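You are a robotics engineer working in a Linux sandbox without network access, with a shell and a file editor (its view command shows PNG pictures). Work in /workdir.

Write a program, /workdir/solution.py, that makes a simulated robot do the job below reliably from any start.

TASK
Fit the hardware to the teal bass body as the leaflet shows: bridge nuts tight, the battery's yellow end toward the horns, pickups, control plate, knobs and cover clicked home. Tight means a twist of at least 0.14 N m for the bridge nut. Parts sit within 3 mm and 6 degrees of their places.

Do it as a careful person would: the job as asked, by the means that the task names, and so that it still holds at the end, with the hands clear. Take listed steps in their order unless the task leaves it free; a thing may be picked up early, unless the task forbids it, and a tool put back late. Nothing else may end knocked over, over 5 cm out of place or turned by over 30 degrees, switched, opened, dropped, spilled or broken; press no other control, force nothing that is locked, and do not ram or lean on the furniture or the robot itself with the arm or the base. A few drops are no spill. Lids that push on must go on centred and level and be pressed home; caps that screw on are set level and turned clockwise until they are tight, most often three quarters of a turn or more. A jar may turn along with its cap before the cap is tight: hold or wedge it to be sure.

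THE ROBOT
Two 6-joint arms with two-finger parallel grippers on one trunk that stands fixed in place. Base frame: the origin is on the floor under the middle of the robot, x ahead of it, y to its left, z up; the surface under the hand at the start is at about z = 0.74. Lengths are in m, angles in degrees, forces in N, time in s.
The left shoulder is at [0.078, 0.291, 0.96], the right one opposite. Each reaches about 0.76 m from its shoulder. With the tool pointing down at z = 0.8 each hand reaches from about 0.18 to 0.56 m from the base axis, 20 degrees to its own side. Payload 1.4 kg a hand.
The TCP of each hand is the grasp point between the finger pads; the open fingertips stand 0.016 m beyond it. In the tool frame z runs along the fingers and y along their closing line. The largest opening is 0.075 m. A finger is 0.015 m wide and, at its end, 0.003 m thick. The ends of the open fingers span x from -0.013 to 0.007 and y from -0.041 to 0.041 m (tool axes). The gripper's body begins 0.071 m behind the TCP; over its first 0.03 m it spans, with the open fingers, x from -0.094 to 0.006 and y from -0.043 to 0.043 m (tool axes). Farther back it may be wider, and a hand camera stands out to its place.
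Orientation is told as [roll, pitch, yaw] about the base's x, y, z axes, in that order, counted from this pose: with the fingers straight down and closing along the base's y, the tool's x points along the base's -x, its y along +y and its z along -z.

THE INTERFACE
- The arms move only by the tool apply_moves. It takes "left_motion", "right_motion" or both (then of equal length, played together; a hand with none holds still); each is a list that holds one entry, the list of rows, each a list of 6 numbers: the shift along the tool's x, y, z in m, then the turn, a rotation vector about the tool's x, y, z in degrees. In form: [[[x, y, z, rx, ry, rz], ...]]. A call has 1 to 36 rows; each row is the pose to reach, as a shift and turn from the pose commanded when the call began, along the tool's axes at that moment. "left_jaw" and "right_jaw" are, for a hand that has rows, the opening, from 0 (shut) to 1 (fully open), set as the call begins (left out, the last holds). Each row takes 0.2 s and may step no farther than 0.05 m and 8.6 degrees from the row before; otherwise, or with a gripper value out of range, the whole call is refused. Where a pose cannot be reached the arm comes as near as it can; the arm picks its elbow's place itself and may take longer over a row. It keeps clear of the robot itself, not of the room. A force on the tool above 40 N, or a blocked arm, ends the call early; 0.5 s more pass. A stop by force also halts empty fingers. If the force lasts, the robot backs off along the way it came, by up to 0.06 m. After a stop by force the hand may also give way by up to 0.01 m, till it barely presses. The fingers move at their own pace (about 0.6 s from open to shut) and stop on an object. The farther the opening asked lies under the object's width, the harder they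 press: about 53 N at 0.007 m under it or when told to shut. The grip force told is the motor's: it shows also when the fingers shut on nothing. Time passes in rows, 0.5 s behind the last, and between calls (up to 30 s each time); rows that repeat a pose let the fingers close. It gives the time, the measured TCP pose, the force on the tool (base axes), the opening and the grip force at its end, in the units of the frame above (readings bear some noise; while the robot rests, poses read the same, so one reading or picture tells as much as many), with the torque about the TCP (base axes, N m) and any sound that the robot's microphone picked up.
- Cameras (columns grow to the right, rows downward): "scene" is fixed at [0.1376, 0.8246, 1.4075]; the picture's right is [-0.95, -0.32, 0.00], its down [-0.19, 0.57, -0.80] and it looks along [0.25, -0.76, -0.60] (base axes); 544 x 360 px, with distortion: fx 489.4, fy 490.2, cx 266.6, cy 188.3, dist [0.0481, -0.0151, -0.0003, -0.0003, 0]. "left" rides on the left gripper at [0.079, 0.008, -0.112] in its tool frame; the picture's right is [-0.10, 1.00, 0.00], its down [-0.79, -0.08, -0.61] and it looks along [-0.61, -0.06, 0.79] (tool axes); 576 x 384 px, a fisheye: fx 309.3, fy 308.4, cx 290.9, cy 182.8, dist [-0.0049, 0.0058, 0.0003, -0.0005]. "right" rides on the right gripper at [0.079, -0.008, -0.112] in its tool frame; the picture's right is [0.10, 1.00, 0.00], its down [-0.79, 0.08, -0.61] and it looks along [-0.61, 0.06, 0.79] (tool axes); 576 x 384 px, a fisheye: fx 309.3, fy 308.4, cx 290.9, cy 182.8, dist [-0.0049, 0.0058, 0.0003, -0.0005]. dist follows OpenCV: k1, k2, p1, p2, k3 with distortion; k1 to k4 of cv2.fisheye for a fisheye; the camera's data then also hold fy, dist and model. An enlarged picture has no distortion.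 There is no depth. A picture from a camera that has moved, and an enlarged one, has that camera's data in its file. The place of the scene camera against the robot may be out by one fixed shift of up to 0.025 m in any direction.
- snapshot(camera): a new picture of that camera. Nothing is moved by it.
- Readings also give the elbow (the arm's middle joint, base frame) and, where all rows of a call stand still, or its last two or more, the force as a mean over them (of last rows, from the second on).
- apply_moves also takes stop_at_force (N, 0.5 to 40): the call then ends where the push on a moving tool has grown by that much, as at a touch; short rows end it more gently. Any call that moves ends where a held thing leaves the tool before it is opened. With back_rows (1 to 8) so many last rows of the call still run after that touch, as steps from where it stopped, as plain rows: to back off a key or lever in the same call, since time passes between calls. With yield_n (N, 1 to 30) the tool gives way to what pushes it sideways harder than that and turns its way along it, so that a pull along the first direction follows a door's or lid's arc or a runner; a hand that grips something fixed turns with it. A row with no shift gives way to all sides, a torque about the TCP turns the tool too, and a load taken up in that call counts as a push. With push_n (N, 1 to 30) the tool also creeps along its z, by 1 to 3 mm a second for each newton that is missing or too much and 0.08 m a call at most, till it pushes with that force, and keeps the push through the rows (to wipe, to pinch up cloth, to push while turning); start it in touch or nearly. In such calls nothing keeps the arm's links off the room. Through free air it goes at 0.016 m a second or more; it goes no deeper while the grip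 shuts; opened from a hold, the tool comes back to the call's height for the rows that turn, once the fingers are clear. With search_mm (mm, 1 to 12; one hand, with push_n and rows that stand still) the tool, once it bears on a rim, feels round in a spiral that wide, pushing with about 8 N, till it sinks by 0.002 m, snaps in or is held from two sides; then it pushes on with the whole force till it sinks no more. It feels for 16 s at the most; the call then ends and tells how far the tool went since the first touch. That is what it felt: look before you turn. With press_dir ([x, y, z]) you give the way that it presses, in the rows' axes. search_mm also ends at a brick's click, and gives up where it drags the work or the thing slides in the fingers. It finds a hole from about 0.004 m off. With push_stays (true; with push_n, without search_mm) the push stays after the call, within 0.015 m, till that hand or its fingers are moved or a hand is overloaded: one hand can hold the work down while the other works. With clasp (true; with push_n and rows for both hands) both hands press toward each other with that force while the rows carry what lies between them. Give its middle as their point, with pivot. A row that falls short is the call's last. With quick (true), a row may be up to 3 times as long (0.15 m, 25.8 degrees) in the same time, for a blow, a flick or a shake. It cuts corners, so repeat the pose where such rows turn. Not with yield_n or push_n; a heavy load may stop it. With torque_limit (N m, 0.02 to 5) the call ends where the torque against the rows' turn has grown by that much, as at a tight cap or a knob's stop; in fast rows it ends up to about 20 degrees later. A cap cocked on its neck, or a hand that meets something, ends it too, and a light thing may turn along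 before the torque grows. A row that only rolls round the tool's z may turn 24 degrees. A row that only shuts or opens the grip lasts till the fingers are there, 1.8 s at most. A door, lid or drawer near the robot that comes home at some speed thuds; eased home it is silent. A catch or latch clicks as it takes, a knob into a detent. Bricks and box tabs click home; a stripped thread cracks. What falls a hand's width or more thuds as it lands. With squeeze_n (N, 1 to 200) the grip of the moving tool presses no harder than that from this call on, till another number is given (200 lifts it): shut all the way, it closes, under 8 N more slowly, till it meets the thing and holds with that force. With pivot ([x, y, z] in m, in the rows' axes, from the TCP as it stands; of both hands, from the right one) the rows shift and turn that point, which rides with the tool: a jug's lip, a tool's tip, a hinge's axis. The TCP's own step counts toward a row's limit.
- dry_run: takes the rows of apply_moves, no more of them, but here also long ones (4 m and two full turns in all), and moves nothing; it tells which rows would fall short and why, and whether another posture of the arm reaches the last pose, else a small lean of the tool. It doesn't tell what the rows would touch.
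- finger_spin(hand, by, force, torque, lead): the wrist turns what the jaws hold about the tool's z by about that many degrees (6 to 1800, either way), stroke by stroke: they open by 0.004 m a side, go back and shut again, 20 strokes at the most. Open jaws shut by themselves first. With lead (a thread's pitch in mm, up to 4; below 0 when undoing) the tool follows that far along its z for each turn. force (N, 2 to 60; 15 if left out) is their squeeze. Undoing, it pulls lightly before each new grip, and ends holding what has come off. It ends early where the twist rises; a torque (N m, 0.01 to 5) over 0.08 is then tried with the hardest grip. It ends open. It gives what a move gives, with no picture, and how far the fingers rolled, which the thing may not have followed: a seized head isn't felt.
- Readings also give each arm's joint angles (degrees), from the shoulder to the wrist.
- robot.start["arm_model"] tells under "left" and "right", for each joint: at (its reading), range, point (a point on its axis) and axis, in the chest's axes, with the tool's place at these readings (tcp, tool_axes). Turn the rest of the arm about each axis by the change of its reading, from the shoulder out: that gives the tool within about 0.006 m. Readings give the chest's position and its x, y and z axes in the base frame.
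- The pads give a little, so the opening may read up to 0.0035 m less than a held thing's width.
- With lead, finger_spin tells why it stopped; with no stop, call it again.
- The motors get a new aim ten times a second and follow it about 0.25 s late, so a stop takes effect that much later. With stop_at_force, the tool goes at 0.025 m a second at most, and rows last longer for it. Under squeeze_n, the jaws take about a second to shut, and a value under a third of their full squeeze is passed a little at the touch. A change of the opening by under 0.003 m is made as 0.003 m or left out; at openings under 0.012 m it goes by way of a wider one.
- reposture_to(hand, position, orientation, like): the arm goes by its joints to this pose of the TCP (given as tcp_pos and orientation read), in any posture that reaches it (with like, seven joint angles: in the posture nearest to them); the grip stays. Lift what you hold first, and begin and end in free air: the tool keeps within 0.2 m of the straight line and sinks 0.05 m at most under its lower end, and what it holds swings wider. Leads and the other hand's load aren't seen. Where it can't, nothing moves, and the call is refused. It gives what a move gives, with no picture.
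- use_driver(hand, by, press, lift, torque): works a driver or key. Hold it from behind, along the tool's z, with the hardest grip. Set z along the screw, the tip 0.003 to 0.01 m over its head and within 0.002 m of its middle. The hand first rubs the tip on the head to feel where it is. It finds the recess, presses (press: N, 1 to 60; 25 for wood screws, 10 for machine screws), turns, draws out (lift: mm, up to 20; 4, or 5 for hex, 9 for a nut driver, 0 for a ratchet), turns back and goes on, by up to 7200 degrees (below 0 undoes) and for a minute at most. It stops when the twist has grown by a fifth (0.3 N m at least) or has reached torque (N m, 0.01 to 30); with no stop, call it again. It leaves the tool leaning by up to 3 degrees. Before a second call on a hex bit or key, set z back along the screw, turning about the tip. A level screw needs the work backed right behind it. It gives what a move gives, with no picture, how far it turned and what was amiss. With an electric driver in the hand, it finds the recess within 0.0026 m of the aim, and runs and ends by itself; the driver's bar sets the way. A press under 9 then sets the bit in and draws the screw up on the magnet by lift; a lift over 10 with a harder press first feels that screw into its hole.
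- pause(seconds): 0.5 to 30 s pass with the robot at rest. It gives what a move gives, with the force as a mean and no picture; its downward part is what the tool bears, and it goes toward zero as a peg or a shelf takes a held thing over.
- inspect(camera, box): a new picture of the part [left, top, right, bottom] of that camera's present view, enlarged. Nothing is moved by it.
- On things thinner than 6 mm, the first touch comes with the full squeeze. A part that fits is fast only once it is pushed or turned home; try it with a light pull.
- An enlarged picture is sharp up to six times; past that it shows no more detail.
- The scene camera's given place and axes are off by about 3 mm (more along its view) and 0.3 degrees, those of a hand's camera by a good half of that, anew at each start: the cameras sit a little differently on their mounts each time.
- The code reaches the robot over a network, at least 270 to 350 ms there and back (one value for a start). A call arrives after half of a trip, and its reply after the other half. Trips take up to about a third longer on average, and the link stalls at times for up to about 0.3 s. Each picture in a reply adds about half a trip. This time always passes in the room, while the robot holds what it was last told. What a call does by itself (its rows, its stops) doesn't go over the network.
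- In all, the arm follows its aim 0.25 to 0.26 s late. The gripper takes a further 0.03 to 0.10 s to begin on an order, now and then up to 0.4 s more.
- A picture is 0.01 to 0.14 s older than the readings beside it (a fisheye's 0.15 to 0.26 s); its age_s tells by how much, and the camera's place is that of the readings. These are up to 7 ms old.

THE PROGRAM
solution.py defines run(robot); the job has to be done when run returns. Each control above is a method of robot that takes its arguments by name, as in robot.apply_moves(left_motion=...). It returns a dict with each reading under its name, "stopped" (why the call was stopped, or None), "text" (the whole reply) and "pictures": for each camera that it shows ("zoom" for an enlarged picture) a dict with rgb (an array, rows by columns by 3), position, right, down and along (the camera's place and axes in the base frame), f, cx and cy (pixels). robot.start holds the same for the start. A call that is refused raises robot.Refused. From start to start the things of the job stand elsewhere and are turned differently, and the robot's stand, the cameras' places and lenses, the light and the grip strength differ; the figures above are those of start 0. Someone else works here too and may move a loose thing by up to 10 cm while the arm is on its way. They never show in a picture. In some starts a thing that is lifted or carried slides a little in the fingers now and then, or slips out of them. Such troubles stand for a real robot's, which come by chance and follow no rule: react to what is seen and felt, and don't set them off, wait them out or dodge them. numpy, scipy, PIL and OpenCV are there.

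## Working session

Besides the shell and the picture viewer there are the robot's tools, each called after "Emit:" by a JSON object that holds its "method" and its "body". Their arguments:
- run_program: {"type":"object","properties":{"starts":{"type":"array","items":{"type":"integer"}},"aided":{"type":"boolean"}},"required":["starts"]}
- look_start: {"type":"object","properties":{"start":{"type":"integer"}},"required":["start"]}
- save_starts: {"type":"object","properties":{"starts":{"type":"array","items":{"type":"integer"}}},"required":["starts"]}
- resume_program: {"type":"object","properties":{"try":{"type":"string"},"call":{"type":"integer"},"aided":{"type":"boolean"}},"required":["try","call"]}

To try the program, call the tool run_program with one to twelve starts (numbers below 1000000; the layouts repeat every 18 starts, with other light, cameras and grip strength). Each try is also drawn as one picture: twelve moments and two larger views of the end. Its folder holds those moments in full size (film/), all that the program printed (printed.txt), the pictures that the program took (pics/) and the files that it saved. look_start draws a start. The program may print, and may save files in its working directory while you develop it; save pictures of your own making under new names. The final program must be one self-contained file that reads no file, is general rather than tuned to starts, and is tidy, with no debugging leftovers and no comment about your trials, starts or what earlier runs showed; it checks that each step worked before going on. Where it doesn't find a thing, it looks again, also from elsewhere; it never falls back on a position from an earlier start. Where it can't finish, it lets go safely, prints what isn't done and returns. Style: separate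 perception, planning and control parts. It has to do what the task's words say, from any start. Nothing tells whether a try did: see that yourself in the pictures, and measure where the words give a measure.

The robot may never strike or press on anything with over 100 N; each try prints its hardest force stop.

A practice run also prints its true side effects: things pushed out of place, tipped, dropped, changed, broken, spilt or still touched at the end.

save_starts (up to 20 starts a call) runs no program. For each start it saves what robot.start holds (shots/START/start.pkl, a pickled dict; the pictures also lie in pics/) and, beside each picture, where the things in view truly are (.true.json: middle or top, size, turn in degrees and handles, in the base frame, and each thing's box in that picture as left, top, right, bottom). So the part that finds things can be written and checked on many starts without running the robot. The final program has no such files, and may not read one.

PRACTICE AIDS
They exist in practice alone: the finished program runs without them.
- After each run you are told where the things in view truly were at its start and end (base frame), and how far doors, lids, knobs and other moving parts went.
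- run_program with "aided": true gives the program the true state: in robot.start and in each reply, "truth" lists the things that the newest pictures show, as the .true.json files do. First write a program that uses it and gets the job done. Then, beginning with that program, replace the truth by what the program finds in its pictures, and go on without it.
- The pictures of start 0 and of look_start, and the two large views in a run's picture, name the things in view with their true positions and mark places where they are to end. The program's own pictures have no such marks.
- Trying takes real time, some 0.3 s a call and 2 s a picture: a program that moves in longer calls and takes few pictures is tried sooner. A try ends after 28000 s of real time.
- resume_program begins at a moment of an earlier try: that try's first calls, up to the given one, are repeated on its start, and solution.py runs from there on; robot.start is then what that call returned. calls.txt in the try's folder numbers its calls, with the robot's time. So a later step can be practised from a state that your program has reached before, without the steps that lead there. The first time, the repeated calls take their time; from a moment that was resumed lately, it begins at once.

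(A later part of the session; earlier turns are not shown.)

```bash
cd /workdir; wc -l src/* dev/*.py
```

```text
    27 src/00_head.py
    97 src/10_geometry.py
    84 src/20_arm.py
   189 src/30_shapes.py
    78 src/40_models.py
   154 src/44_parts.py
   216 src/50_views.py
   190 src/54_body.py
   257 src/56_recognise.py
   169 src/57_spot.py
   191 src/60_terrain.py
   252 src/64_grasps.py
   189 src/70_control.py
   250 src/76_bench.py
   362 src/80_handling.py
    71 dev/ba1.py
    29 dev/ba2.py
    21 dev/ba3.py
    28 dev/ba4.py
     7 dev/build.py
    14 dev/ca.py
    54 dev/ca2.py
    52 dev/cam.py
     8 dev/cu.py
    11 dev/cv1.py
    70 dev/d_base.py
    48 dev/d_log.py
    28 dev/d_survey.py
    59 dev/d_x1.py
    30 dev/d_x2.py
     6 dev/d_x3.py
    18 dev/d_x4.py
    16 dev/d_x5.py
   105 dev/d_xlib.py
    38 dev/edge.py
    10 dev/fg.py
    50 dev/fg2.py
     3 dev/g1.py
    52 dev/kin.py
  2703 dev/lib.py
    13 dev/mo.py
     7 dev/mo2.py
    14 dev/mont.py
    15 dev/nf.py
     9 dev/off.py
    23 dev/pf.py
    30 dev/pl1.py
    12 dev/pl2.py
    54 dev/pm.py
    33 dev/rec1.py
    18 dev/rec2.py
    14 dev/sp1.py
    26 dev/sp2.py
    14 dev/sp3.py
    11 dev/t1.py
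    12 dev/t2.py
    20 dev/t3.py
    12 dev/t4.py
    83 dev/util.py
  6656 total
```

```bash
cd /workdir; cat src/76_bench.py src/80_handling.py
```

```text
# ======================================================================================
# Control: looking over the workplace
# ======================================================================================

PARKED = np.array([-50.0, -10, 115, 75, 90, 0])


class Bench:
    """What is known of the workplace, and the moves that find it out."""

    def __init__(self, robot):
        self.link = Link(robot)
        self.arms = {hand: Arm(self.link, hand) for hand in HANDS}
        self.rng = np.random.default_rng(0)
        self.body = self.mat = self.bare = None
        self.loose, self.fitted = [], []
        self.clutter = np.zeros(Terrain.GRID.shape, np.float32)

    def settle(self, body, mat):
        """Take over the places of the body and the mat; the fitted parts ride with the body."""
        body = level(body, BODY_TOP)
        for part in self.fitted:
            part.pose = body @ inverse(self.body) @ part.pose
        self.body, self.mat = body, level(mat, MAT_TOP)
        self.bare = Terrain.around(self.mat, self.body)

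    def terrain(self, without=(), doubted=0.0):
        """All that is known but these parts, the clutter taken as lower by so much."""
        ground = Terrain(np.maximum(self.bare.heights, self.clutter - doubted))
        return ground.plus([(part.kind.shape, part.pose) for part in self.loose + self.fitted
                            if part not in without])

    def missing(self, kind, support=0.0):
        return len(kind.seats) - sum(part.kind is kind and part.support > support
                                     for part in self.loose + self.fitted)

    def use(self, hand, margin=0.012):
        """That arm, with the other one out of its way."""
        for other in self.arms.values():
            if other.hand != hand and np.abs(other.angles - PARKED).max() > 12:
                other.go(self.terrain(), PARKED, margin=margin)
        return self.arms[hand]

    def set_up(self):
        body = level(self.find_body(), BODY_TOP)
        self.settle(body, guess_mat(body))
        self.calibrate()

    def find_body(self):
        """A first place for the body: from the first pictures, or else by looking around."""
        for arm in self.arms.values():
            fit = sight_body([arm.view(arm.first)], None, 0, 0)
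            if fit:
                return fit.pose
        high = Terrain(np.full(Terrain.GRID.shape, TABLE_TOP + 0.12, np.float32))
        self.bare = high.plus([(PLATFORM, np.eye(4))])
        for hand, reach, inward in product(HANDS, (0.25, 0.33), (45, 10)):
            arm = self.use(hand)
            out = turn(Z, -arm.kinematics.side * inward)
            tool = shift(arm.kinematics.base + 0.03 * Z) @ out @ shift(reach, 0, 0) @ DOWN
            arm.go(self.bare, arm.kinematics.solve(tool), OPEN)
            fit = sight_body([arm.snapshot()], None, 0, 0)
            if fit:
                return fit.pose
        raise Trouble("the bass body is not to be seen")

    def measure_mount(self, arm):
        views = []
        for opening in (0.025, OPEN):
            arm.rest(4, opening)
            view = arm.enlarge(apply(arm.tool, [(0, y, 0) for y in (-0.04, 0.04)]))
            view.pose, view.blockers = view.local, []
            views.append((view, arm.opening))
        arm.set_mount(fit_mount(views) @ arm.mount)

    def sight_from_afar(self, arm, postures):
        """Look at the body from a posture that is unlike the earlier ones."""
        margin = 0.03 if len(postures) > 1 else 0.05
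        targets = apply(self.body, BODY.point[::20])
        q, shown, _ = sight_options(self.bare, arm.kinematics, arm.lens, targets, (0.2, 0.34),
                                    margin, self.rng)
        if not len(q):
            raise Trouble("the body is out of the arm's sight")
        unlike = np.min([np.linalg.norm((q - p) * [0.3, 1, 1, 1, 1, 0.5], axis=1)
                         for p in postures], 0) if postures else 100 - 30 * travel(arm.angles, q)
        arm.go(self.bare, q[np.argmax(unlike * np.minimum(shown.mean(1), 0.75) ** 3)], OPEN, margin)
        if not postures:
            self.measure_mount(arm)
        postures.append(arm.angles)
        view = arm.snapshot()
        return view, sight_body([view], self.body, *((15, 4) if len(postures) < 3 else (4, 1)))

    def calibrate(self, looks=7):
        """Measure both arms' errors against the body, and find the mat."""
        kinematics = {hand: arm.kinematics for hand, arm in self.arms.items()}
        sightings, views = [], []
        for hand in HANDS:
            arm, postures = self.use(hand, 0.04), []
            for _ in range(looks):
                view, fit = self.sight_from_afar(arm, postures)
                if fit:
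                    tool = arm.tool
                    sightings.append(Sighting(hand, arm.joints,
                                              inverse(tool) @ fit.pose, fit.information))
                    views.append((view, inverse(fit.pose) @ view.pose))
                    body, misses = calibrate(kinematics, sightings, self.body)
                    self.settle(body, guess_mat(body))
        for view, against_body in views:
            view.pose = self.body @ against_body
        views = [view for view, _ in views]
        for hand, arm in self.arms.items():
            own = [view for view in views if view.hand == hand]
            arm.white = mat_colour(own, self.body)
            for view in own:
                view.balance(arm.white)
        self.settle(self.body, fit_mat(views, self.body).pose)

    def floor(self):
        """Points of the mat and the table where a part can lie within an arm's reach."""
        places = np.stack(np.mgrid[-0.21:0.36:0.02, -0.52:0.521:0.02, 0:1], -1).reshape(-1, 3)
        points = apply(self.mat, places)
        points[:, 2] = self.bare.height(points) + 0.008
        reach = [np.linalg.norm((points - arm.kinematics.base)[:, :2], axis=1)
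                 for arm in self.arms.values()]
        return points[(self.bare.height(points, 0.006) < MAT_TOP + 0.003)
                      & (np.min(reach, 0) < 0.68)]

    def survey(self, points):
        """Views that show these points from near and from above, as far as that can be."""
        terrain, unseen = self.terrain(doubted=1), np.ones(len(points), bool)
        high = Terrain(np.maximum(terrain.heights, BODY_TOP))
        for hand in sorted(HANDS, key=lambda hand: -travel(self.arms[hand].angles, PARKED)):
            side = self.arms[hand].kinematics.side
            for _ in range(8):
                todo = np.flatnonzero(unseen & (side * points[:, 1] > -0.03))
                if len(todo) < 3:
                    break
                arm = self.arms[hand]
                q, shown, ray = sight_options(terrain, arm.kinematics, arm.lens, points[todo],
                                              (0.22, 0.32), 0.05, self.rng)
                shown &= (np.linalg.norm(ray, axis=2) < 0.4) & (angle(ray, Z) < 50)
                if not len(q) or shown.sum(1).max() < 3:
                    break
                best = np.argmax(shown.sum(1) * (1 - 0.1 * travel(arm.angles, q)))
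                self.use(hand).go(high, q[best], OPEN, 0.004)
                unseen[todo[shown[best]]] = False
                yield arm.snapshot()

    def look_at(self, point, size, earlier=(), axis=Z):
        """Bring a camera near a point: away from the earlier views, and facing along the axis."""
        terrain = self.terrain(doubted=0.015)
        high = Terrain(np.maximum(terrain.heights, BODY_TOP))
        targets = point + np.array(list(product((0, -1, 1), (0, -1, 1), [0]))) * size / 3
        targets[:, 2] = np.clip(terrain.height(targets), point[2] + 0.004, point[2] + 0.05)

        def remoteness(arm):
            parked = np.abs(arm.angles - PARKED).max() < 12
            return np.linalg.norm((point - arm.kinematics.base)[:2]) + 0.08 * parked

        for arm in sorted(self.arms.values(), key=remoteness):
            q, shown, ray = sight_options(terrain, arm.kinematics, arm.lens, targets,
                                          (0.19, 0.25), 0.035, self.rng)
            if len(q) and shown[:, 0].any():
                ray = unit(ray[:, 0])
                unlike = np.min([angle(ray, view.eye - point) for view in earlier]
                                + [np.full(len(q), 50)], 0)
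                worth = (4 * shown.mean(1) + 2 * shown[:, 0] - 0.3 * travel(arm.angles, q)
                         - np.abs(angle(ray, Z) - 28) / 30 + unlike / 25
                         + 2 * np.minimum(np.abs(ray @ axis), 0.5))
                self.use(arm.hand).go(high, q[worth.argmax()], OPEN, 0.004)
                return arm
        raise Trouble("no camera can look there")

    def find_parts(self, points, border=0.03):
        """Look over these points, and then closely at each patch that may be a missing part."""
        blobs = [blob for view in self.survey(points)
                 for blob in Ground(view, self.mat, self.body).blobs(self.loose)]

        def order(blob):
            outside = -within_mat(apply(inverse(self.mat), blob.point)) - blob.length / 2
            return np.ceil(max(outside, 0) / 0.02), blob.point[1] > 0, blob.cut, -blob.length

        seen = []
        for blob in sorted(blobs, key=order):
            known = any(np.linalg.norm(apply(part.pose, part.kind.shape.skin) - blob.point,
                                       axis=1).min() < 0.013 for part in self.loose)
            again = any(np.linalg.norm(blob.point - other.point) < 0.012
                        and blob.length < 1.5 * other.length for other in seen)
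            if not (known and blob.length < 0.14 or again) and any(
                    self.missing(kind, 0.6) > 0 for kind in blob.kinds()):
                seen.append(blob)
                with suppress(Trouble):
                    self.examine(blob, border)

    def examine(self, blob, border):
        """Note the parts that an enlarged picture shows where this patch was."""
        half = max(blob.length / 2, 0.025) + border
        view = self.look_at(blob.point, blob.length).enlarge(blob.point[None], half)
        ground, tried = Ground(view, self.mat, self.body), []
        while True:
            terrain, found = self.terrain(doubted=1), []
            for patch in ground.blobs(self.loose):
                for kind in patch.kinds() * (np.linalg.norm(patch.point - blob.point) < half - 0.015):
                    if not any(kind is other and np.linalg.norm(patch.point - point) < 0.006
                               for other, point in tried):
                        tried.append((kind, patch.point))
                        found.append(recognise(kind, [view], patch.point, patch.span(kind), terrain))
            best = max((f for f in found if f.credible), key=lambda f: f.evidence, default=None)
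            if best is None:
                return
            part = Part(best.kind, grounded(best.kind, best.pose), best.support)
            self.loose.append(part)
            tried = [(kind, point) for kind, point in tried
                     if np.linalg.norm(point - part.centre) < 0.6 * part.kind.size]
            if self.missing(part.kind) < 0:
                self.loose.remove(min((other for other in self.loose if other.kind is part.kind),
                                      key=lambda other: other.support))
                return

    def study(self, part):
        """Look at a part from several sides; note how it lies and what stands around it."""
        kind, zooms, wides, terrain = part.kind, [], [], self.terrain([part], 1)
        while len(zooms) < 4:
            arm = self.look_at(part.centre, kind.size, zooms, part.pose[:3, 2])
            zooms.append(arm.enlarge(part.centre[None], kind.size / 2 + 0.022))
            wides.append(arm.snapshot())
            if len(zooms) > 1:
                found = recognise(kind, zooms[-3:], part.centre, 0.01, terrain)
                plain = (gap(flattened(kind, found.pose), np.eye(4))[1] < 4
                         and within_mat(apply(inverse(self.mat), part.hull)).min() > 0.02)
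                if found.sureness > 0.5 and (len(zooms) > 2 or found.credible and plain):
                    break
        if not found.credible:
            self.loose.remove(part)
            raise Trouble(f"the {kind.name} is not where it was")
        part.pose, part.studied = grounded(kind, found.pose), True
        for view, pose in zip(wides[-3:], found.poses):
            view.pose = shift(part.centre - apply(pose, kind.middle)) @ view.pose
        self.map_clutter(part.centre, wides[-3:])

    def map_clutter(self, centre, views, half=0.11):
        grid = Terrain.GRID
        window = tuple(slice(*ends) for ends in zip(grid.index(centre - half),
                                                    grid.index(centre + half)))
        places = grid.points(0)[window]
        heights = carve([Ground(view, self.mat, self.body) for view in views], self.loose, places)
        shaded = self.bare.height(places, 0.03) > MAT_TOP + 0.02
        self.clutter[window] = np.where(shaded, 0, heights)


# ======================================================================================
# Control: taking parts, setting them down and putting them in
# ======================================================================================

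def nearest_twin(kind, seat, pose):
    """The seat, turned as the part may be so that it is nearest to this pose."""
    if kind.round:
        return shift(seat[:3, 3]) @ swing(pose[:3, 2], seat[:3, 2]) @ spin(pose)
    return min(seat @ kind.twins, key=lambda twin: gap(twin, pose)[1])


class Hold:
    """A part between an arm's fingers; the grip is its pose in the tool's frame."""

    def __init__(self, arm, part, grip, width):
        self.arm, self.part, self.kind, self.width = arm, part, part.kind, width
        self.set_grip(grip)

    def set_grip(self, grip):
        shape = self.kind.shape
        self.grip, self.arm.load = grip, apply(grip, np.vstack([shape.hull, shape.skin[::4]]))

    @property
    def pose(self):
        return self.arm.tool @ self.grip

    @property
    def firm(self):
        return -0.0045 < self.arm.opening - self.width < 0.003

    def tool_for(self, pose):
        return pose @ inverse(self.grip)

    def check(self):
        if not self.firm:
            raise Trouble(f"the {self.kind.name} is not in the fingers as it should be")

    def refit(self, view, play, blockers=()):
        """See how the part sits, known to so many mm; it may have slid down or swung."""
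        self.check()
        tool, pose = self.arm.tool, self.pose
        down = np.r_[upward(tool), 0, 0, 0] * 2.5 * MM
        prior = np.linalg.inv(np.linalg.inv(doubt((play, 0.4, play), (0.5, 3, 0.5), tool))
                              + np.outer(down, down))
        pivot = apply(tool, 0.008 * Z)
        fit = fit_shape(self.kind.shape, pose, [view], prior, (2, 1.5, 1, 0.7, 0.5), pivot, blockers)
< truncated lines 297-329 >
...xt carry; the clutter counts for less if there is no way otherwise."""
        bench = self.bench
        arms = {hand: arm.kinematics for hand, arm in bench.arms.items()}
        alike = [other for other in bench.fitted if other.kind is part.kind is SADDLE]
        for doubted, askew in ((0, False), (0.005, False), (0.005, True), (0.015, True), (1, True)):
            carry = plan_carry(bench.terrain([part] + alike, doubted), arms, part, seat, askew)
            if carry.cost < (np.inf if askew else 16):
                return carry
        raise Trouble(f"no way to take the {part.kind.name} to its seat")

    def sight(self, arm, part):
        """The pose of a loose part as the hand over it sees it."""
        kind, view = part.kind, arm.enlarge(part.hull, 0.014)
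        flat = gap(flattened(kind, part.pose), np.eye(4))[1] < 3
        prior = doubt((4, 4, 1.2), (0.7, 0.7, 5) if flat else (3, 3, 5))
        blockers = [(self.bench.terrain([part], 1), np.eye(4), 0.0)]
        fit = max((fit_shape(kind.shape, part.pose, [view], prior, spans + (2, 1.5, 1, 0.7),
                             part.centre, blockers) for spans in ((3,), (7, 5, 3))),
                  key=lambda fit: fit.support)
        if fit.support < 0.4:
            part.studied = False
            raise Trouble(f"the {kind.name} does not lie as it did")
        return fit.pose

    def take(self, part, carry):
        """Close the fingers on a part, lift it and see how it sits in them."""
        bench = self.bench
        arm = bench.use(carry.hand)
        arm.go(bench.terrain(doubted=0.015), arm.kinematics.solve(hovering(carry.pick)),
               carry.opening, 0.008)
        seen = self.sight(arm, part)
        if part.kind.round:
            seen = nearest_twin(part.kind, seen, part.pose)
        tool, part.pose = seen @ inverse(part.pose) @ carry.pick, seen
        arm.glide(hovering(tool, 0.022))
        arm.settle_at(hovering(tool, 0.022), 0.0012, 2)
        arm.glide(tool, stride=0.006, bearing=True)
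        if gap(arm.tool, tool)[0] > 0.0015:
            arm.glide(tool, stride=0.006, bearing=True)
        grip = inverse(arm.tool) @ tool @ inverse(carry.grasp)
        arm.rest(3, 0)
        grip = shift(0, -apply(grip, carry.grasp[:3, 3])[1], 0) @ grip
        self.hold, part.studied = Hold(arm, part, grip, carry.width), False
        self.hold.check()
        bench.loose.remove(part)
        arm.rise(HOVER + 0.005)
        self.hold.refit(arm.enlarge(apply(self.hold.pose, part.kind.shape.hull), 0.012), 1.2)

    def let_go(self, spare, parts):
        hold, self.hold = self.hold, None
        hold.release(spare)
        parts.append(hold.part)
        hold.arm.rise(HOVER)

    def set_down(self, carry):
        """Put the held part where the carry ends, so that it comes to lie as planned."""
        bench, hold, arm = self.bench, self.hold, self.hold.arm
        pose = carry.place @ inverse(carry.grasp)
        tool = hold.tool_for(nearest_twin(hold.kind, pose, carry.place @ hold.grip))
        arm.go(bench.terrain(doubted=0.015), arm.kinematics.solve(hovering(tool)), None, 0.008)
        hold.refit(arm.enlarge(apply(hold.pose, hold.kind.shape.hull), 0.012), 0.4)
        pose = nearest_twin(hold.kind, pose, hold.pose)
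        arm.settle_at(hold.tool_for(shift(0, 0, 0.008) @ pose), 0.002, 2)
        for beyond in (0.005, 0.009):
            hold.lower(pose, beyond)
            if (pose - hold.pose)[2, 3] < beyond - 0.003:
                break
        self.let_go(WIDE, bench.loose)
        part, ground = hold.part, apply(carry.rest, hold.kind.shape.hull)[:, 2].min()
        part.pose = lay_down(part.kind, flattened(part.kind, part.pose) @ spin(part.pose),
                             np.r_[part.centre[:2], ground])
        part.studied = True

    def see_seat(self, view, kind, number, hidden):
        """Where a seat truly is, by the body and by the part on which it lies."""
        bench = self.bench
        blockers = [(part.kind.shape, part.pose, MM) for part in bench.fitted] + hidden
        pivot = (bench.body @ kind.seat(number))[:3, 3]
        fit = fit_shape(BODY, bench.body, [view], doubt(1.5, 0.3), (4, 3, 2, 1.5, 1, 0.7, 0.5),
                        pivot, blockers)
        body = fit.pose
        if kind.host:
            blockers = [entry for entry in blockers if entry[0] is not kind.host.shape]
            fit = fit_shape(kind.host.shape, body @ kind.host.seat(0), [view],
                            doubt((0.8, 0.8, 0.4), (0.2, 0.2, 0.7)), (2.5, 2, 1.5, 1, 0.7, 0.5),
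                            pivot, blockers + [(BODY_BLOCK, body, -0.5 * MM)])
        if fit.support < 0.3:
            raise Trouble(f"the seat of the {kind.name} does not show")
        if gap(level(body, BODY_TOP), bench.body)[0] > 0.002:
            bench.settle(body, bench.mat)
        return (fit.pose @ inverse(kind.host.seat(0)) if kind.host else body) @ kind.seat(number)

    def aim(self, number):
        """The seat, as one picture shows it together with the held part."""
        hold, kind = self.hold, self.hold.kind
        seat = self.bench.body @ kind.seat(number)
        view = hold.arm.enlarge(np.vstack([apply(pose, kind.shape.hull)
                                           for pose in (seat, hold.pose)]), 0.028)
        hold.refit(view, 0.3, [(BODY_BLOCK, self.bench.body, 0.0)])
        seat = self.see_seat(view, kind, number, [(kind.shape, hold.pose, MM)])
        return nearest_twin(kind, seat, hold.pose), view

    def enter(self, carry, number):
        """Hop the held part onto its seat until it sinks in; returns the seat as last seen."""
        bench, hold, arm, kind = self.bench, self.hold, self.hold.arm, self.hold.kind
        entry, caught = kind.entry * MM, (2 if kind is NUT else 3.5) * MM
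        seat = nearest_twin(kind, bench.body @ kind.seat(number), carry.place @ hold.grip)
        arm.go(bench.terrain(doubted=0.015),
               arm.kinematics.solve(hold.tool_for(shift(0, 0, entry + 0.012) @ seat)), None, 0.006)
        for _ in range(2):
            seat, view = self.aim(number)
            arm.settle_at(hold.tool_for(shift(0, 0, entry + 0.004) @ seat), 0.0004, 3)
        drift = np.zeros(3)
        for attempt in range(14):
            aside = 0.5 * MM * np.sqrt(max(attempt - 1, 0)) * turn(Z, 137 * attempt)[:3, 0]
            hold.lower(shift(aside - drift + entry * Z) @ seat, 0.008)
            landed = (hold.pose - seat)[:3, 3] - aside
            seat, view = self.aim(number)
            sunk = entry - (hold.pose - seat)[2, 3]
            if sunk > caught:
                return seat
            drift += 0.4 * landed * [1, 1, 0]
            ray = unit(view.eye - hold.pose[:3, 3])
            hold.set_grip(inverse(arm.tool) @ shift(ray * np.clip(sunk / ray[2], -0.003, 0.003))
                          @ hold.pose)
            arm.rise(0.005)
            arm.settle_at(hold.tool_for(shift(aside + (entry + 0.004) * Z) @ seat), 0.0004, 3)
        raise Trouble(f"the {kind.name} does not enter its seat")

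    def press(self, arm, tool, point, forces):
        """Press with growing force until a click is heard; tells whether it was."""
        link, snaps = self.bench.link, self.bench.link.snaps
        for force in forces:
            if arm.bear_down(tool, point, force)["stopped"] or link.snaps > snaps:
                break
        arm.relax()
        return link.snaps > snaps

    def insert(self, carry, number):
        """Put the held part into its seat, as deep as the fingers can take it, and let go."""
        bench, hold, arm, kind = self.bench, self.hold, self.hold.arm, self.hold.kind
        snaps, seat = bench.link.snaps, self.enter(carry, number)
        seat = shift((hold.pose - seat)[:3, 3] * [1, 1, 0]) @ seat
        alike = [other for other in bench.fitted if other.kind is kind]
        home = hand_fits(bench.terrain(alike, 1), hold.tool_for(seat)[None], hold.width + RELEASE)[0]
        if kind is NUT:
            seat = shift(0, 0, 0.006) @ seat
        elif not home:
            seat = shift(0, 0, kind.let_go * MM) @ seat
        hold.lower(seat, 0.004 * home)
        if home:
            forces = (10, 18, 26, 33) if kind.clicks else (3,) if kind is NUT else (5,)
            self.press(arm, hold.tool_for(seat), apply(seat, kind.middle), forces)
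        self.let_go(RELEASE + MM, bench.fitted)
        hold.part.pose = bench.body @ kind.seat(number)
        return bench.link.snaps > snaps

    def measure(self, arm, part, number):
        """How far above its seat a fitted part stands."""
        kind, bench = part.kind, self.bench
        arm.rest(2, OPEN)
        view = arm.enlarge(part.hull, 0.028)
        seat = self.see_seat(view, kind, number, [])
        body = seat @ inverse(kind.seat(number))
        blockers = [(BODY_BLOCK, body, 0.0)] + [
            (other.kind.shape, body @ inverse(bench.body) @ other.pose, 0.0)
            for other in bench.fitted if other is not part]
        fit = max((fit_shape(kind.shape, shift(0, 0, height) @ seat, [view],
                             doubt((0.4, 0.4, 3), (1.5, 1.5, 0.7)), (2.5, 2, 1.5, 1, 0.7, 0.5),
                             blockers=blockers)
                   for height in np.arange(0, kind.entry, 3.5) * MM), key=lambda fit: fit.support)
        if fit.support < 0.35:
            bench.fitted.remove(part)
            raise Trouble(f"the {kind.name} is not in its seat")
        return (fit.pose - seat)[2, 3]

    def push_home(self, part):
        """Press on a part that lies in its seat with the tips of the closed fingers."""
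        bench, kind = self.bench, part.kind
        terrain = bench.terrain(doubted=1)
        points = apply(part.pose, [(x, 0, 0) for x in ((-0.02, 0.02) if kind is PLATE else (0,))])
        points[:, 2] = terrain.height(points)
        leans = (turns(24)[:, None] @ turn(Y, np.arange(-30, 46, 7.5))).reshape(-1, 4, 4) @ DOWN
        edge = np.where(leans[:, 2, 0] > 0.01, -0.007, np.where(leans[:, 2, 0] < -0.01, 0.007, 0))
        tools = (shift(points)[:, None] @ leans @ shift(-edge, 0, -TIP)).reshape(-1, 4, 4)
        costs = {hand: stance_costs(terrain, arm.kinematics, shift(0, 0, 0.004) @ tools, 0.0)
                 for hand, arm in bench.arms.items()}
        hand = min(HANDS, key=lambda hand: costs[hand].min())
        best = costs[hand].argmin()
        if not np.isfinite(costs[hand][best]):
            raise Trouble(f"no way to press the {kind.name}")
        arm, tool, point = bench.use(hand), tools[best], points[best // len(leans)]
        arm.go(terrain, arm.kinematics.solve(hovering(tool, 0.025)), 0.0, 0.006)
        arm.settle_at(hovering(tool, 0.008), 0.001, 3)
        arm.glide(hovering(tool, -0.003), stride=0.003, bearing=True)
        clicked = self.press(arm, tool, point, (10, 18, 26, 33) if kind.clicks else (8,))
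        arm.rise(HOVER)
        return arm, clicked

    def turning_ways(self, part, arm, terrain):
        """The tool's poses along the best clockwise stroke on a nut, and how far it turns."""
        best, step = (0, None), 5
        for tilt in np.arange(-30, 46, 7.5):
            tools = (shift(part.pose[:3, 3] + 0.011 * Z) @ turn(Z, -np.arange(0, 720, step))
                     @ turn(Y, tilt) @ DOWN @ shift(0, 0, 0.003 - TIP))
            q = arm.kinematics.solve(tools)
            fits = np.isfinite(stance_costs(terrain, arm.kinematics, tools, 0.0237 + 0.008))
            fits[1:] &= np.abs(np.diff(q, axis=0)).max(1) < 3 * step
            for first in np.flatnonzero(fits[:len(fits) // 2]):
                count = np.cumprod(fits[first:first + 44]).sum()
                if step * (count - 1) - abs(tilt) > best[0]:
                    best = (step * (count - 1) - abs(tilt), tools[first:first + count])
        return best

    def tighten(self, part, number, torque=0.3):
        """Screw a nut down its stud, stroke by stroke, until it takes that twist."""
        bench, width = self.bench, 0.0237
        terrain = bench.terrain([part], 1)
        ways = {hand: self.turning_ways(part, arm, terrain) for hand, arm in bench.arms.items()}
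        hand = max(HANDS, key=lambda hand: ways[hand][0])
        if ways[hand][0] < 15:
            raise Trouble("no room to turn the bridge nut")
        arm, way = bench.use(hand), ways[hand][1]
        arm.go(bench.terrain(doubted=1), arm.kinematics.solve(hovering(way[len(way) // 2])), OPEN,
               0.006)
        height = self.measure(arm, part, number)
        view = arm.enlarge(part.hull, 0.028)
        way = shift((self.see_seat(view, NUT, number, []) - part.pose)[:3, 3]) @ way
        arm.rest(2, width + 0.008)
        arm.settle_at(shift(0, 0, height + 0.018) @ way[len(way) // 2], 0.001, 2)
        back = way[len(way) // 2::-1]
        turned = 0.0
        while turned < 10 * 360:
            lift = shift(0, 0, max(height - turned / 360 * MM, 0))
            arm.follow(arm.kinematics.solve(lift @ back), sweep=8)
            arm.settle_at(lift @ way[0], 0.001, 2)
            arm.rest(3, 0)
            if not 0.019 < arm.opening < 0.026:
                raise Trouble("the bridge nut is not between the fingers")
            before = arm.reading("ft_torque")[2]
            reply = arm.follow(arm.kinematics.solve(lift @ way), sweep=6, bearing=True,
                               torque_limit=torque)
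            turned += gap(arm.tool, lift @ way[0])[1]
            twist_now = arm.reading("ft_torque")[2] - before
            self.note(turned, before, twist_now, reply["stopped"])
            arm.relax()
            arm.rest(2, width + 0.008)
            if reply["stopped"] and twist_now > 0.2:
                arm.rise(HOVER)
                return arm
            reached = np.argmin([gap(arm.tool, tool)[1] for tool in way])
            back = way[reached::-1]
        raise Trouble("the bridge nut does not get tight")

    def note(self, *things):
        pass

    def fit(self, kind, number):
        """Bring one part of this kind to that seat, and see that it is home."""
        bench = self.bench
        part = min((part for part in bench.loose if part.kind is kind),
                   key=lambda part: (not part.studied, angle(part.pose[:3, 2], Z)))
        for _ in range(5):
            if not part.studied:
                bench.study(part)
            carry = self.plan(part, bench.body @ kind.seat(number))
            self.take(part, carry)
            if carry.rest is None:
                break
            self.set_down(carry)
        else:
            raise Trouble(f"the {kind.name} does not come to lie as it is needed")
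        arm = self.hold.arm
        clicked = self.insert(carry, number)
        if kind is NUT:
            arm = self.tighten(part, number)
        for _ in range(3):
            if self.measure(arm, part, number) < 0.0018 and (clicked or not kind.clicks):
                return
            arm, heard = self.push_home(part)
            clicked |= heard
        raise Trouble(f"the {kind.name} does not go home")
```

```bash
cd /workdir; sed -n 40,85p src/80_handling.py; cat src/70_control.py
```

```text
        self.check()
        tool, pose = self.arm.tool, self.pose
        down = np.r_[upward(tool), 0, 0, 0] * 2.5 * MM
        prior = np.linalg.inv(np.linalg.inv(doubt((play, 0.4, play), (0.5, 3, 0.5), tool))
                              + np.outer(down, down))
        pivot = apply(tool, 0.008 * Z)
        fit = fit_shape(self.kind.shape, pose, [view], prior, (2, 1.5, 1, 0.7, 0.5), pivot, blockers)
        for slid, swung in product((0, 0.005, 0.01), (0, -12, 12)):
            if fit.support < 0.5:
                guess = (shift(pivot - slid * upward(tool)) @ turn(tool[:3, 1], swung)
                         @ shift(-pivot) @ pose)
                other = fit_shape(self.kind.shape, guess, [view], prior / 3,
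                                  (4, 3, 2, 1.5, 1, 0.7, 0.5), pivot, blockers)
                fit = other if other.support > fit.support + 0.08 else fit
        if fit.support < 0.25:
            raise Trouble(f"the {self.kind.name} does not show in the fingers")
        self.set_grip(inverse(tool) @ fit.pose)
        return fit

    def lower(self, pose, beyond):
        """Go down gently to this pose of the part, and so much farther as far as it can."""
        self.arm.glide(self.tool_for(shift(0, 0, -beyond) @ pose), stride=0.003, bearing=True)
        self.check()

    def release(self, spare):
        """Stop pressing, open the fingers by that much and lift them clear."""
        self.arm.relax()
        self.arm.rest(3, self.width + spare)
        self.arm.load = None
        self.part.pose = self.pose


class Fitter:
    """Brings one part after another to its seat."""

    def __init__(self, bench):
        self.bench, self.hold = bench, None

    def plan(self, part, seat):
        """The next carry; the clutter counts for less if there is no way otherwise."""
        bench = self.bench
        arms = {hand: arm.kinematics for hand, arm in bench.arms.items()}
        alike = [other for other in bench.fitted if other.kind is part.kind is SADDLE]
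        for doubted, askew in ((0, False), (0.005, False), (0.005, True), (0.015, True), (1, True)):
            carry = plan_carry(bench.terrain([part] + alike, doubted), arms, part, seat, askew)
            if carry.cost < (np.inf if askew else 16):
# ======================================================================================
# Control: one arm with its hand and camera
# ======================================================================================

class Link:
    """The robot, its latest readings and the snaps that it has heard."""

    def __init__(self, robot):
        self.robot, self.readings, self.snaps = robot, robot.start, 0

    def call(self, control, **arguments):
        try:
            reply = getattr(self.robot, control)(**arguments)
        except self.robot.Refused as refusal:
            raise Trouble(f"{control} was refused: {refusal}") from None
        if "left_tcp_pos" in reply:
            self.readings = reply
        self.snaps += any(line.startswith("heard") and ("snap" in line or "click" in line)
                          for line in reply["text"].splitlines())
        return reply


class Arm:
    """Moves are given as true poses or angles. The soft joints trail their command by a lead."""

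    PLAY = np.array([0.18, 0.42, 0.12, 0.2, 0.28, 0.18])
    STIFFNESS = np.radians([80, 80, 80, 10, 10, 10])

    def __init__(self, link, hand):
        self.link, self.hand = link, hand
        self.kinematics = Kinematics(link.robot.start, hand)
        self.mount, self.white = np.eye(4), np.ones(3)
        self.lead = np.zeros(6)
        self.load = self.lens = None
        self.first = link.robot.start["pictures"][hand]
        self.set_mount(np.eye(4))

    def reading(self, name):
        return np.array(self.link.readings[f"{self.hand}_{name}"], float)

    @property
    def read(self):
        pose = shift(self.reading("tcp_pos"))
        pose[:3, :3] = Rotation.from_euler("xyz", self.reading("orientation"), True).as_matrix()
        return pose @ DOWN

    @property
    def joints(self):
        q, told = self.kinematics.ideal.solve(self.read), np.delete(self.reading("joint angles"), 2)
        return q if np.abs(q - told).max() < 1 else told

    @property
    def angles(self):
        q = self.joints
        return q + self.kinematics.error(q)

    @property
    def tool(self):
        return self.kinematics.forward(self.angles)

    @property
    def opening(self):
        return float(self.reading("width"))

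    def set_mount(self, mount):
        """Take over how the camera truly sits, against the place that is told for it."""
        start, self.link.readings = self.link.readings, self.link.robot.start
        self.mount = mount
        self.lens = self.view(self.first)
        self.lens.pose = self.lens.local
        self.link.readings = start

    def view(self, picture):
        view = View(picture)
        view.hand, view.read, view.white = self.hand, self.read, self.white
        view.local = self.mount @ inverse(view.read) @ view.pose
        view.pose = self.tool @ view.local
        view.blockers = [(shape, inverse(view.local) @ pose)
                         for shape, pose in hand_solids(self.opening)]
        return view

    def snapshot(self):
        return self.view(self.link.call("snapshot", camera=self.hand)["pictures"][self.hand])

    def enlarge(self, points, border=0.0):
        """An enlarged picture of these points and so much around them."""
        tool = self.tool
        local = apply(inverse(tool), points)
        pixels = self.lens.project(local)
        low, high, size = pixels.min(0), pixels.max(0), self.lens.size
        half = 0.55 * (high - low).max() + border * self.lens.scale(local.mean(0))
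        half = int(np.clip(half, size[0] / 12, size[1] / 2 - 2))
        x, y = np.clip((low + high) / 2, half, size - half - 1).astype(int).tolist()
        reply = self.link.call("inspect", camera=self.hand,
                               box=[x - half, y - half, x + half, y + half])
        return self.view(reply["pictures"]["zoom"])

    def send(self, rows, opening=None, **options):
        if opening is not None:
            options[f"{self.hand}_jaw"] = float(np.clip(opening / OPEN, 0, 1))
        motion = [np.round(rows, 6).tolist()]
        return self.link.call("apply_moves", **{f"{self.hand}_motion": motion}, **options)

    def rest(self, rows=1, opening=None, **options):
        return self.send(np.zeros((rows, 6)), opening, **options)

    def commands(self, way):
        """Joint commands for a sequence of true angles, each leading by the joints' friction."""
        reads = np.vstack([self.joints, self.kinematics.reading(np.asarray(way))])
        if not np.isfinite(reads).all():
            raise Trouble("a pose is out of reach")
        leads = [np.clip(self.lead, -self.PLAY, self.PLAY)]
        for step in np.diff(reads, axis=0):
            edge = np.sign(step) * self.PLAY
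            leads.append(edge + (leads[-1] - edge) * np.exp(-np.abs(step) / 0.2))
        return np.vstack([reads[0] + self.lead, (reads + leads)[1:]])

    def follow(self, way, stride=0.04, sweep=7.5, settle=2, bearing=False, **options):
        """Pass through a close sequence of true angles, in rows of at most that size.

        Unless the tool is bearing on something, what it falls short is put down to the arm's sag,
        and a stop is trouble.
        """
        commands, forward = self.commands(way), self.kinematics.ideal.forward
        poses = forward(commands)
        cost = [max(d / stride, a / sweep, 1e-9) for d, a in map(gap, poses, poses[1:])]
        run = np.r_[0, np.cumsum(cost)]
        marks = np.linspace(0, run[-1], 1 + int(np.ceil(run[-1])))[1:]
        origin, poses = poses[0], list(forward(np.stack(
            [np.interp(marks, run, column) for column in commands.T], -1)))
        while True:
            count = next((k for k, pose in enumerate(poses)
                          if k >= 36 - settle or gap(origin, pose)[1] > 150), len(poses))
            rows = [twist(inverse(origin) @ pose) for pose in poses[:count]]
            origin, poses = poses[count - 1], poses[count:]
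            reply = self.send(rows + rows[-1:] * (0 if poses else settle), **options)
            if reply["stopped"] or not poses:
                break
        self.lead = (commands[-1] - self.joints) * (not reply["stopped"])
        if not bearing:
            self.lead = np.clip(self.lead, -self.PLAY, self.PLAY)
            if reply["stopped"]:
                raise Trouble(f"the {self.hand} arm was stopped: {reply['stopped']}")
        return reply

    def glide(self, *targets, stride=0.015, **options):
        """Move the tool straight from one of these poses to the next."""
        poses = []
        for start, target in zip((self.tool,) + targets, targets):
            move = twist(inverse(start) @ target)
            count = 2 + int(max(np.linalg.norm(move[:3]) / 0.01, np.linalg.norm(move[3:]) / 3))
            poses += [start @ untwist(share * move) for share in np.linspace(0, 1, count)[1:]]
        return self.follow(self.kinematics.solve(np.array(poses)), stride, **options)

    def settle_at(self, target, within=0.0007, tries=5):
        """Correct the pose until the readings tell that the tool is there."""
        for count in range(tries):
            tool = self.tool
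            miss = (target - tool)[:3, 3] * [1, 1, 0.5]
            if np.linalg.norm(miss) < within and gap(tool, target)[1] < 0.8:
                break
            share = 1.0 if count == 0 else 0.8
            self.glide(tool @ untwist(share * twist(inverse(tool) @ target)))

    def bear_down(self, tool, point, force):
        """Keep this pose and press straight down at a point, by leading each soft joint."""
        q, local = self.kinematics.solve(tool), apply(inverse(tool), point[None])
        moved = apply(self.kinematics.forward(q + 0.01 * np.eye(6)), local)[:, 0]
        torques = force * (point[2] - moved[:, 2]) / np.radians(0.01)
        return self.follow([q + torques / self.STIFFNESS], 0.008, 2.5, 3, bearing=True)

    def relax(self):
        """Stop pressing, and stay where the tool is."""
        self.glide(self.tool, stride=0.012, bearing=True)

    def rise(self, height):
        self.glide(hovering(self.tool, height))

    def go(self, terrain, goal, opening=None, margin=0.012):
        """Travel to these true angles, clear of the terrain."""
        if not np.isfinite(goal).all():
            raise Trouble("a pose is out of reach")
        if opening is not None and abs(opening - self.opening) > 0.003:
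            self.rest(2, opening)
        way = plan_route(terrain, self.kinematics, self.angles, goal, self.opening, self.load,
                         margin)
        self.follow(np.vstack([between(a, b) for a, b in zip(way, way[1:])]))
```

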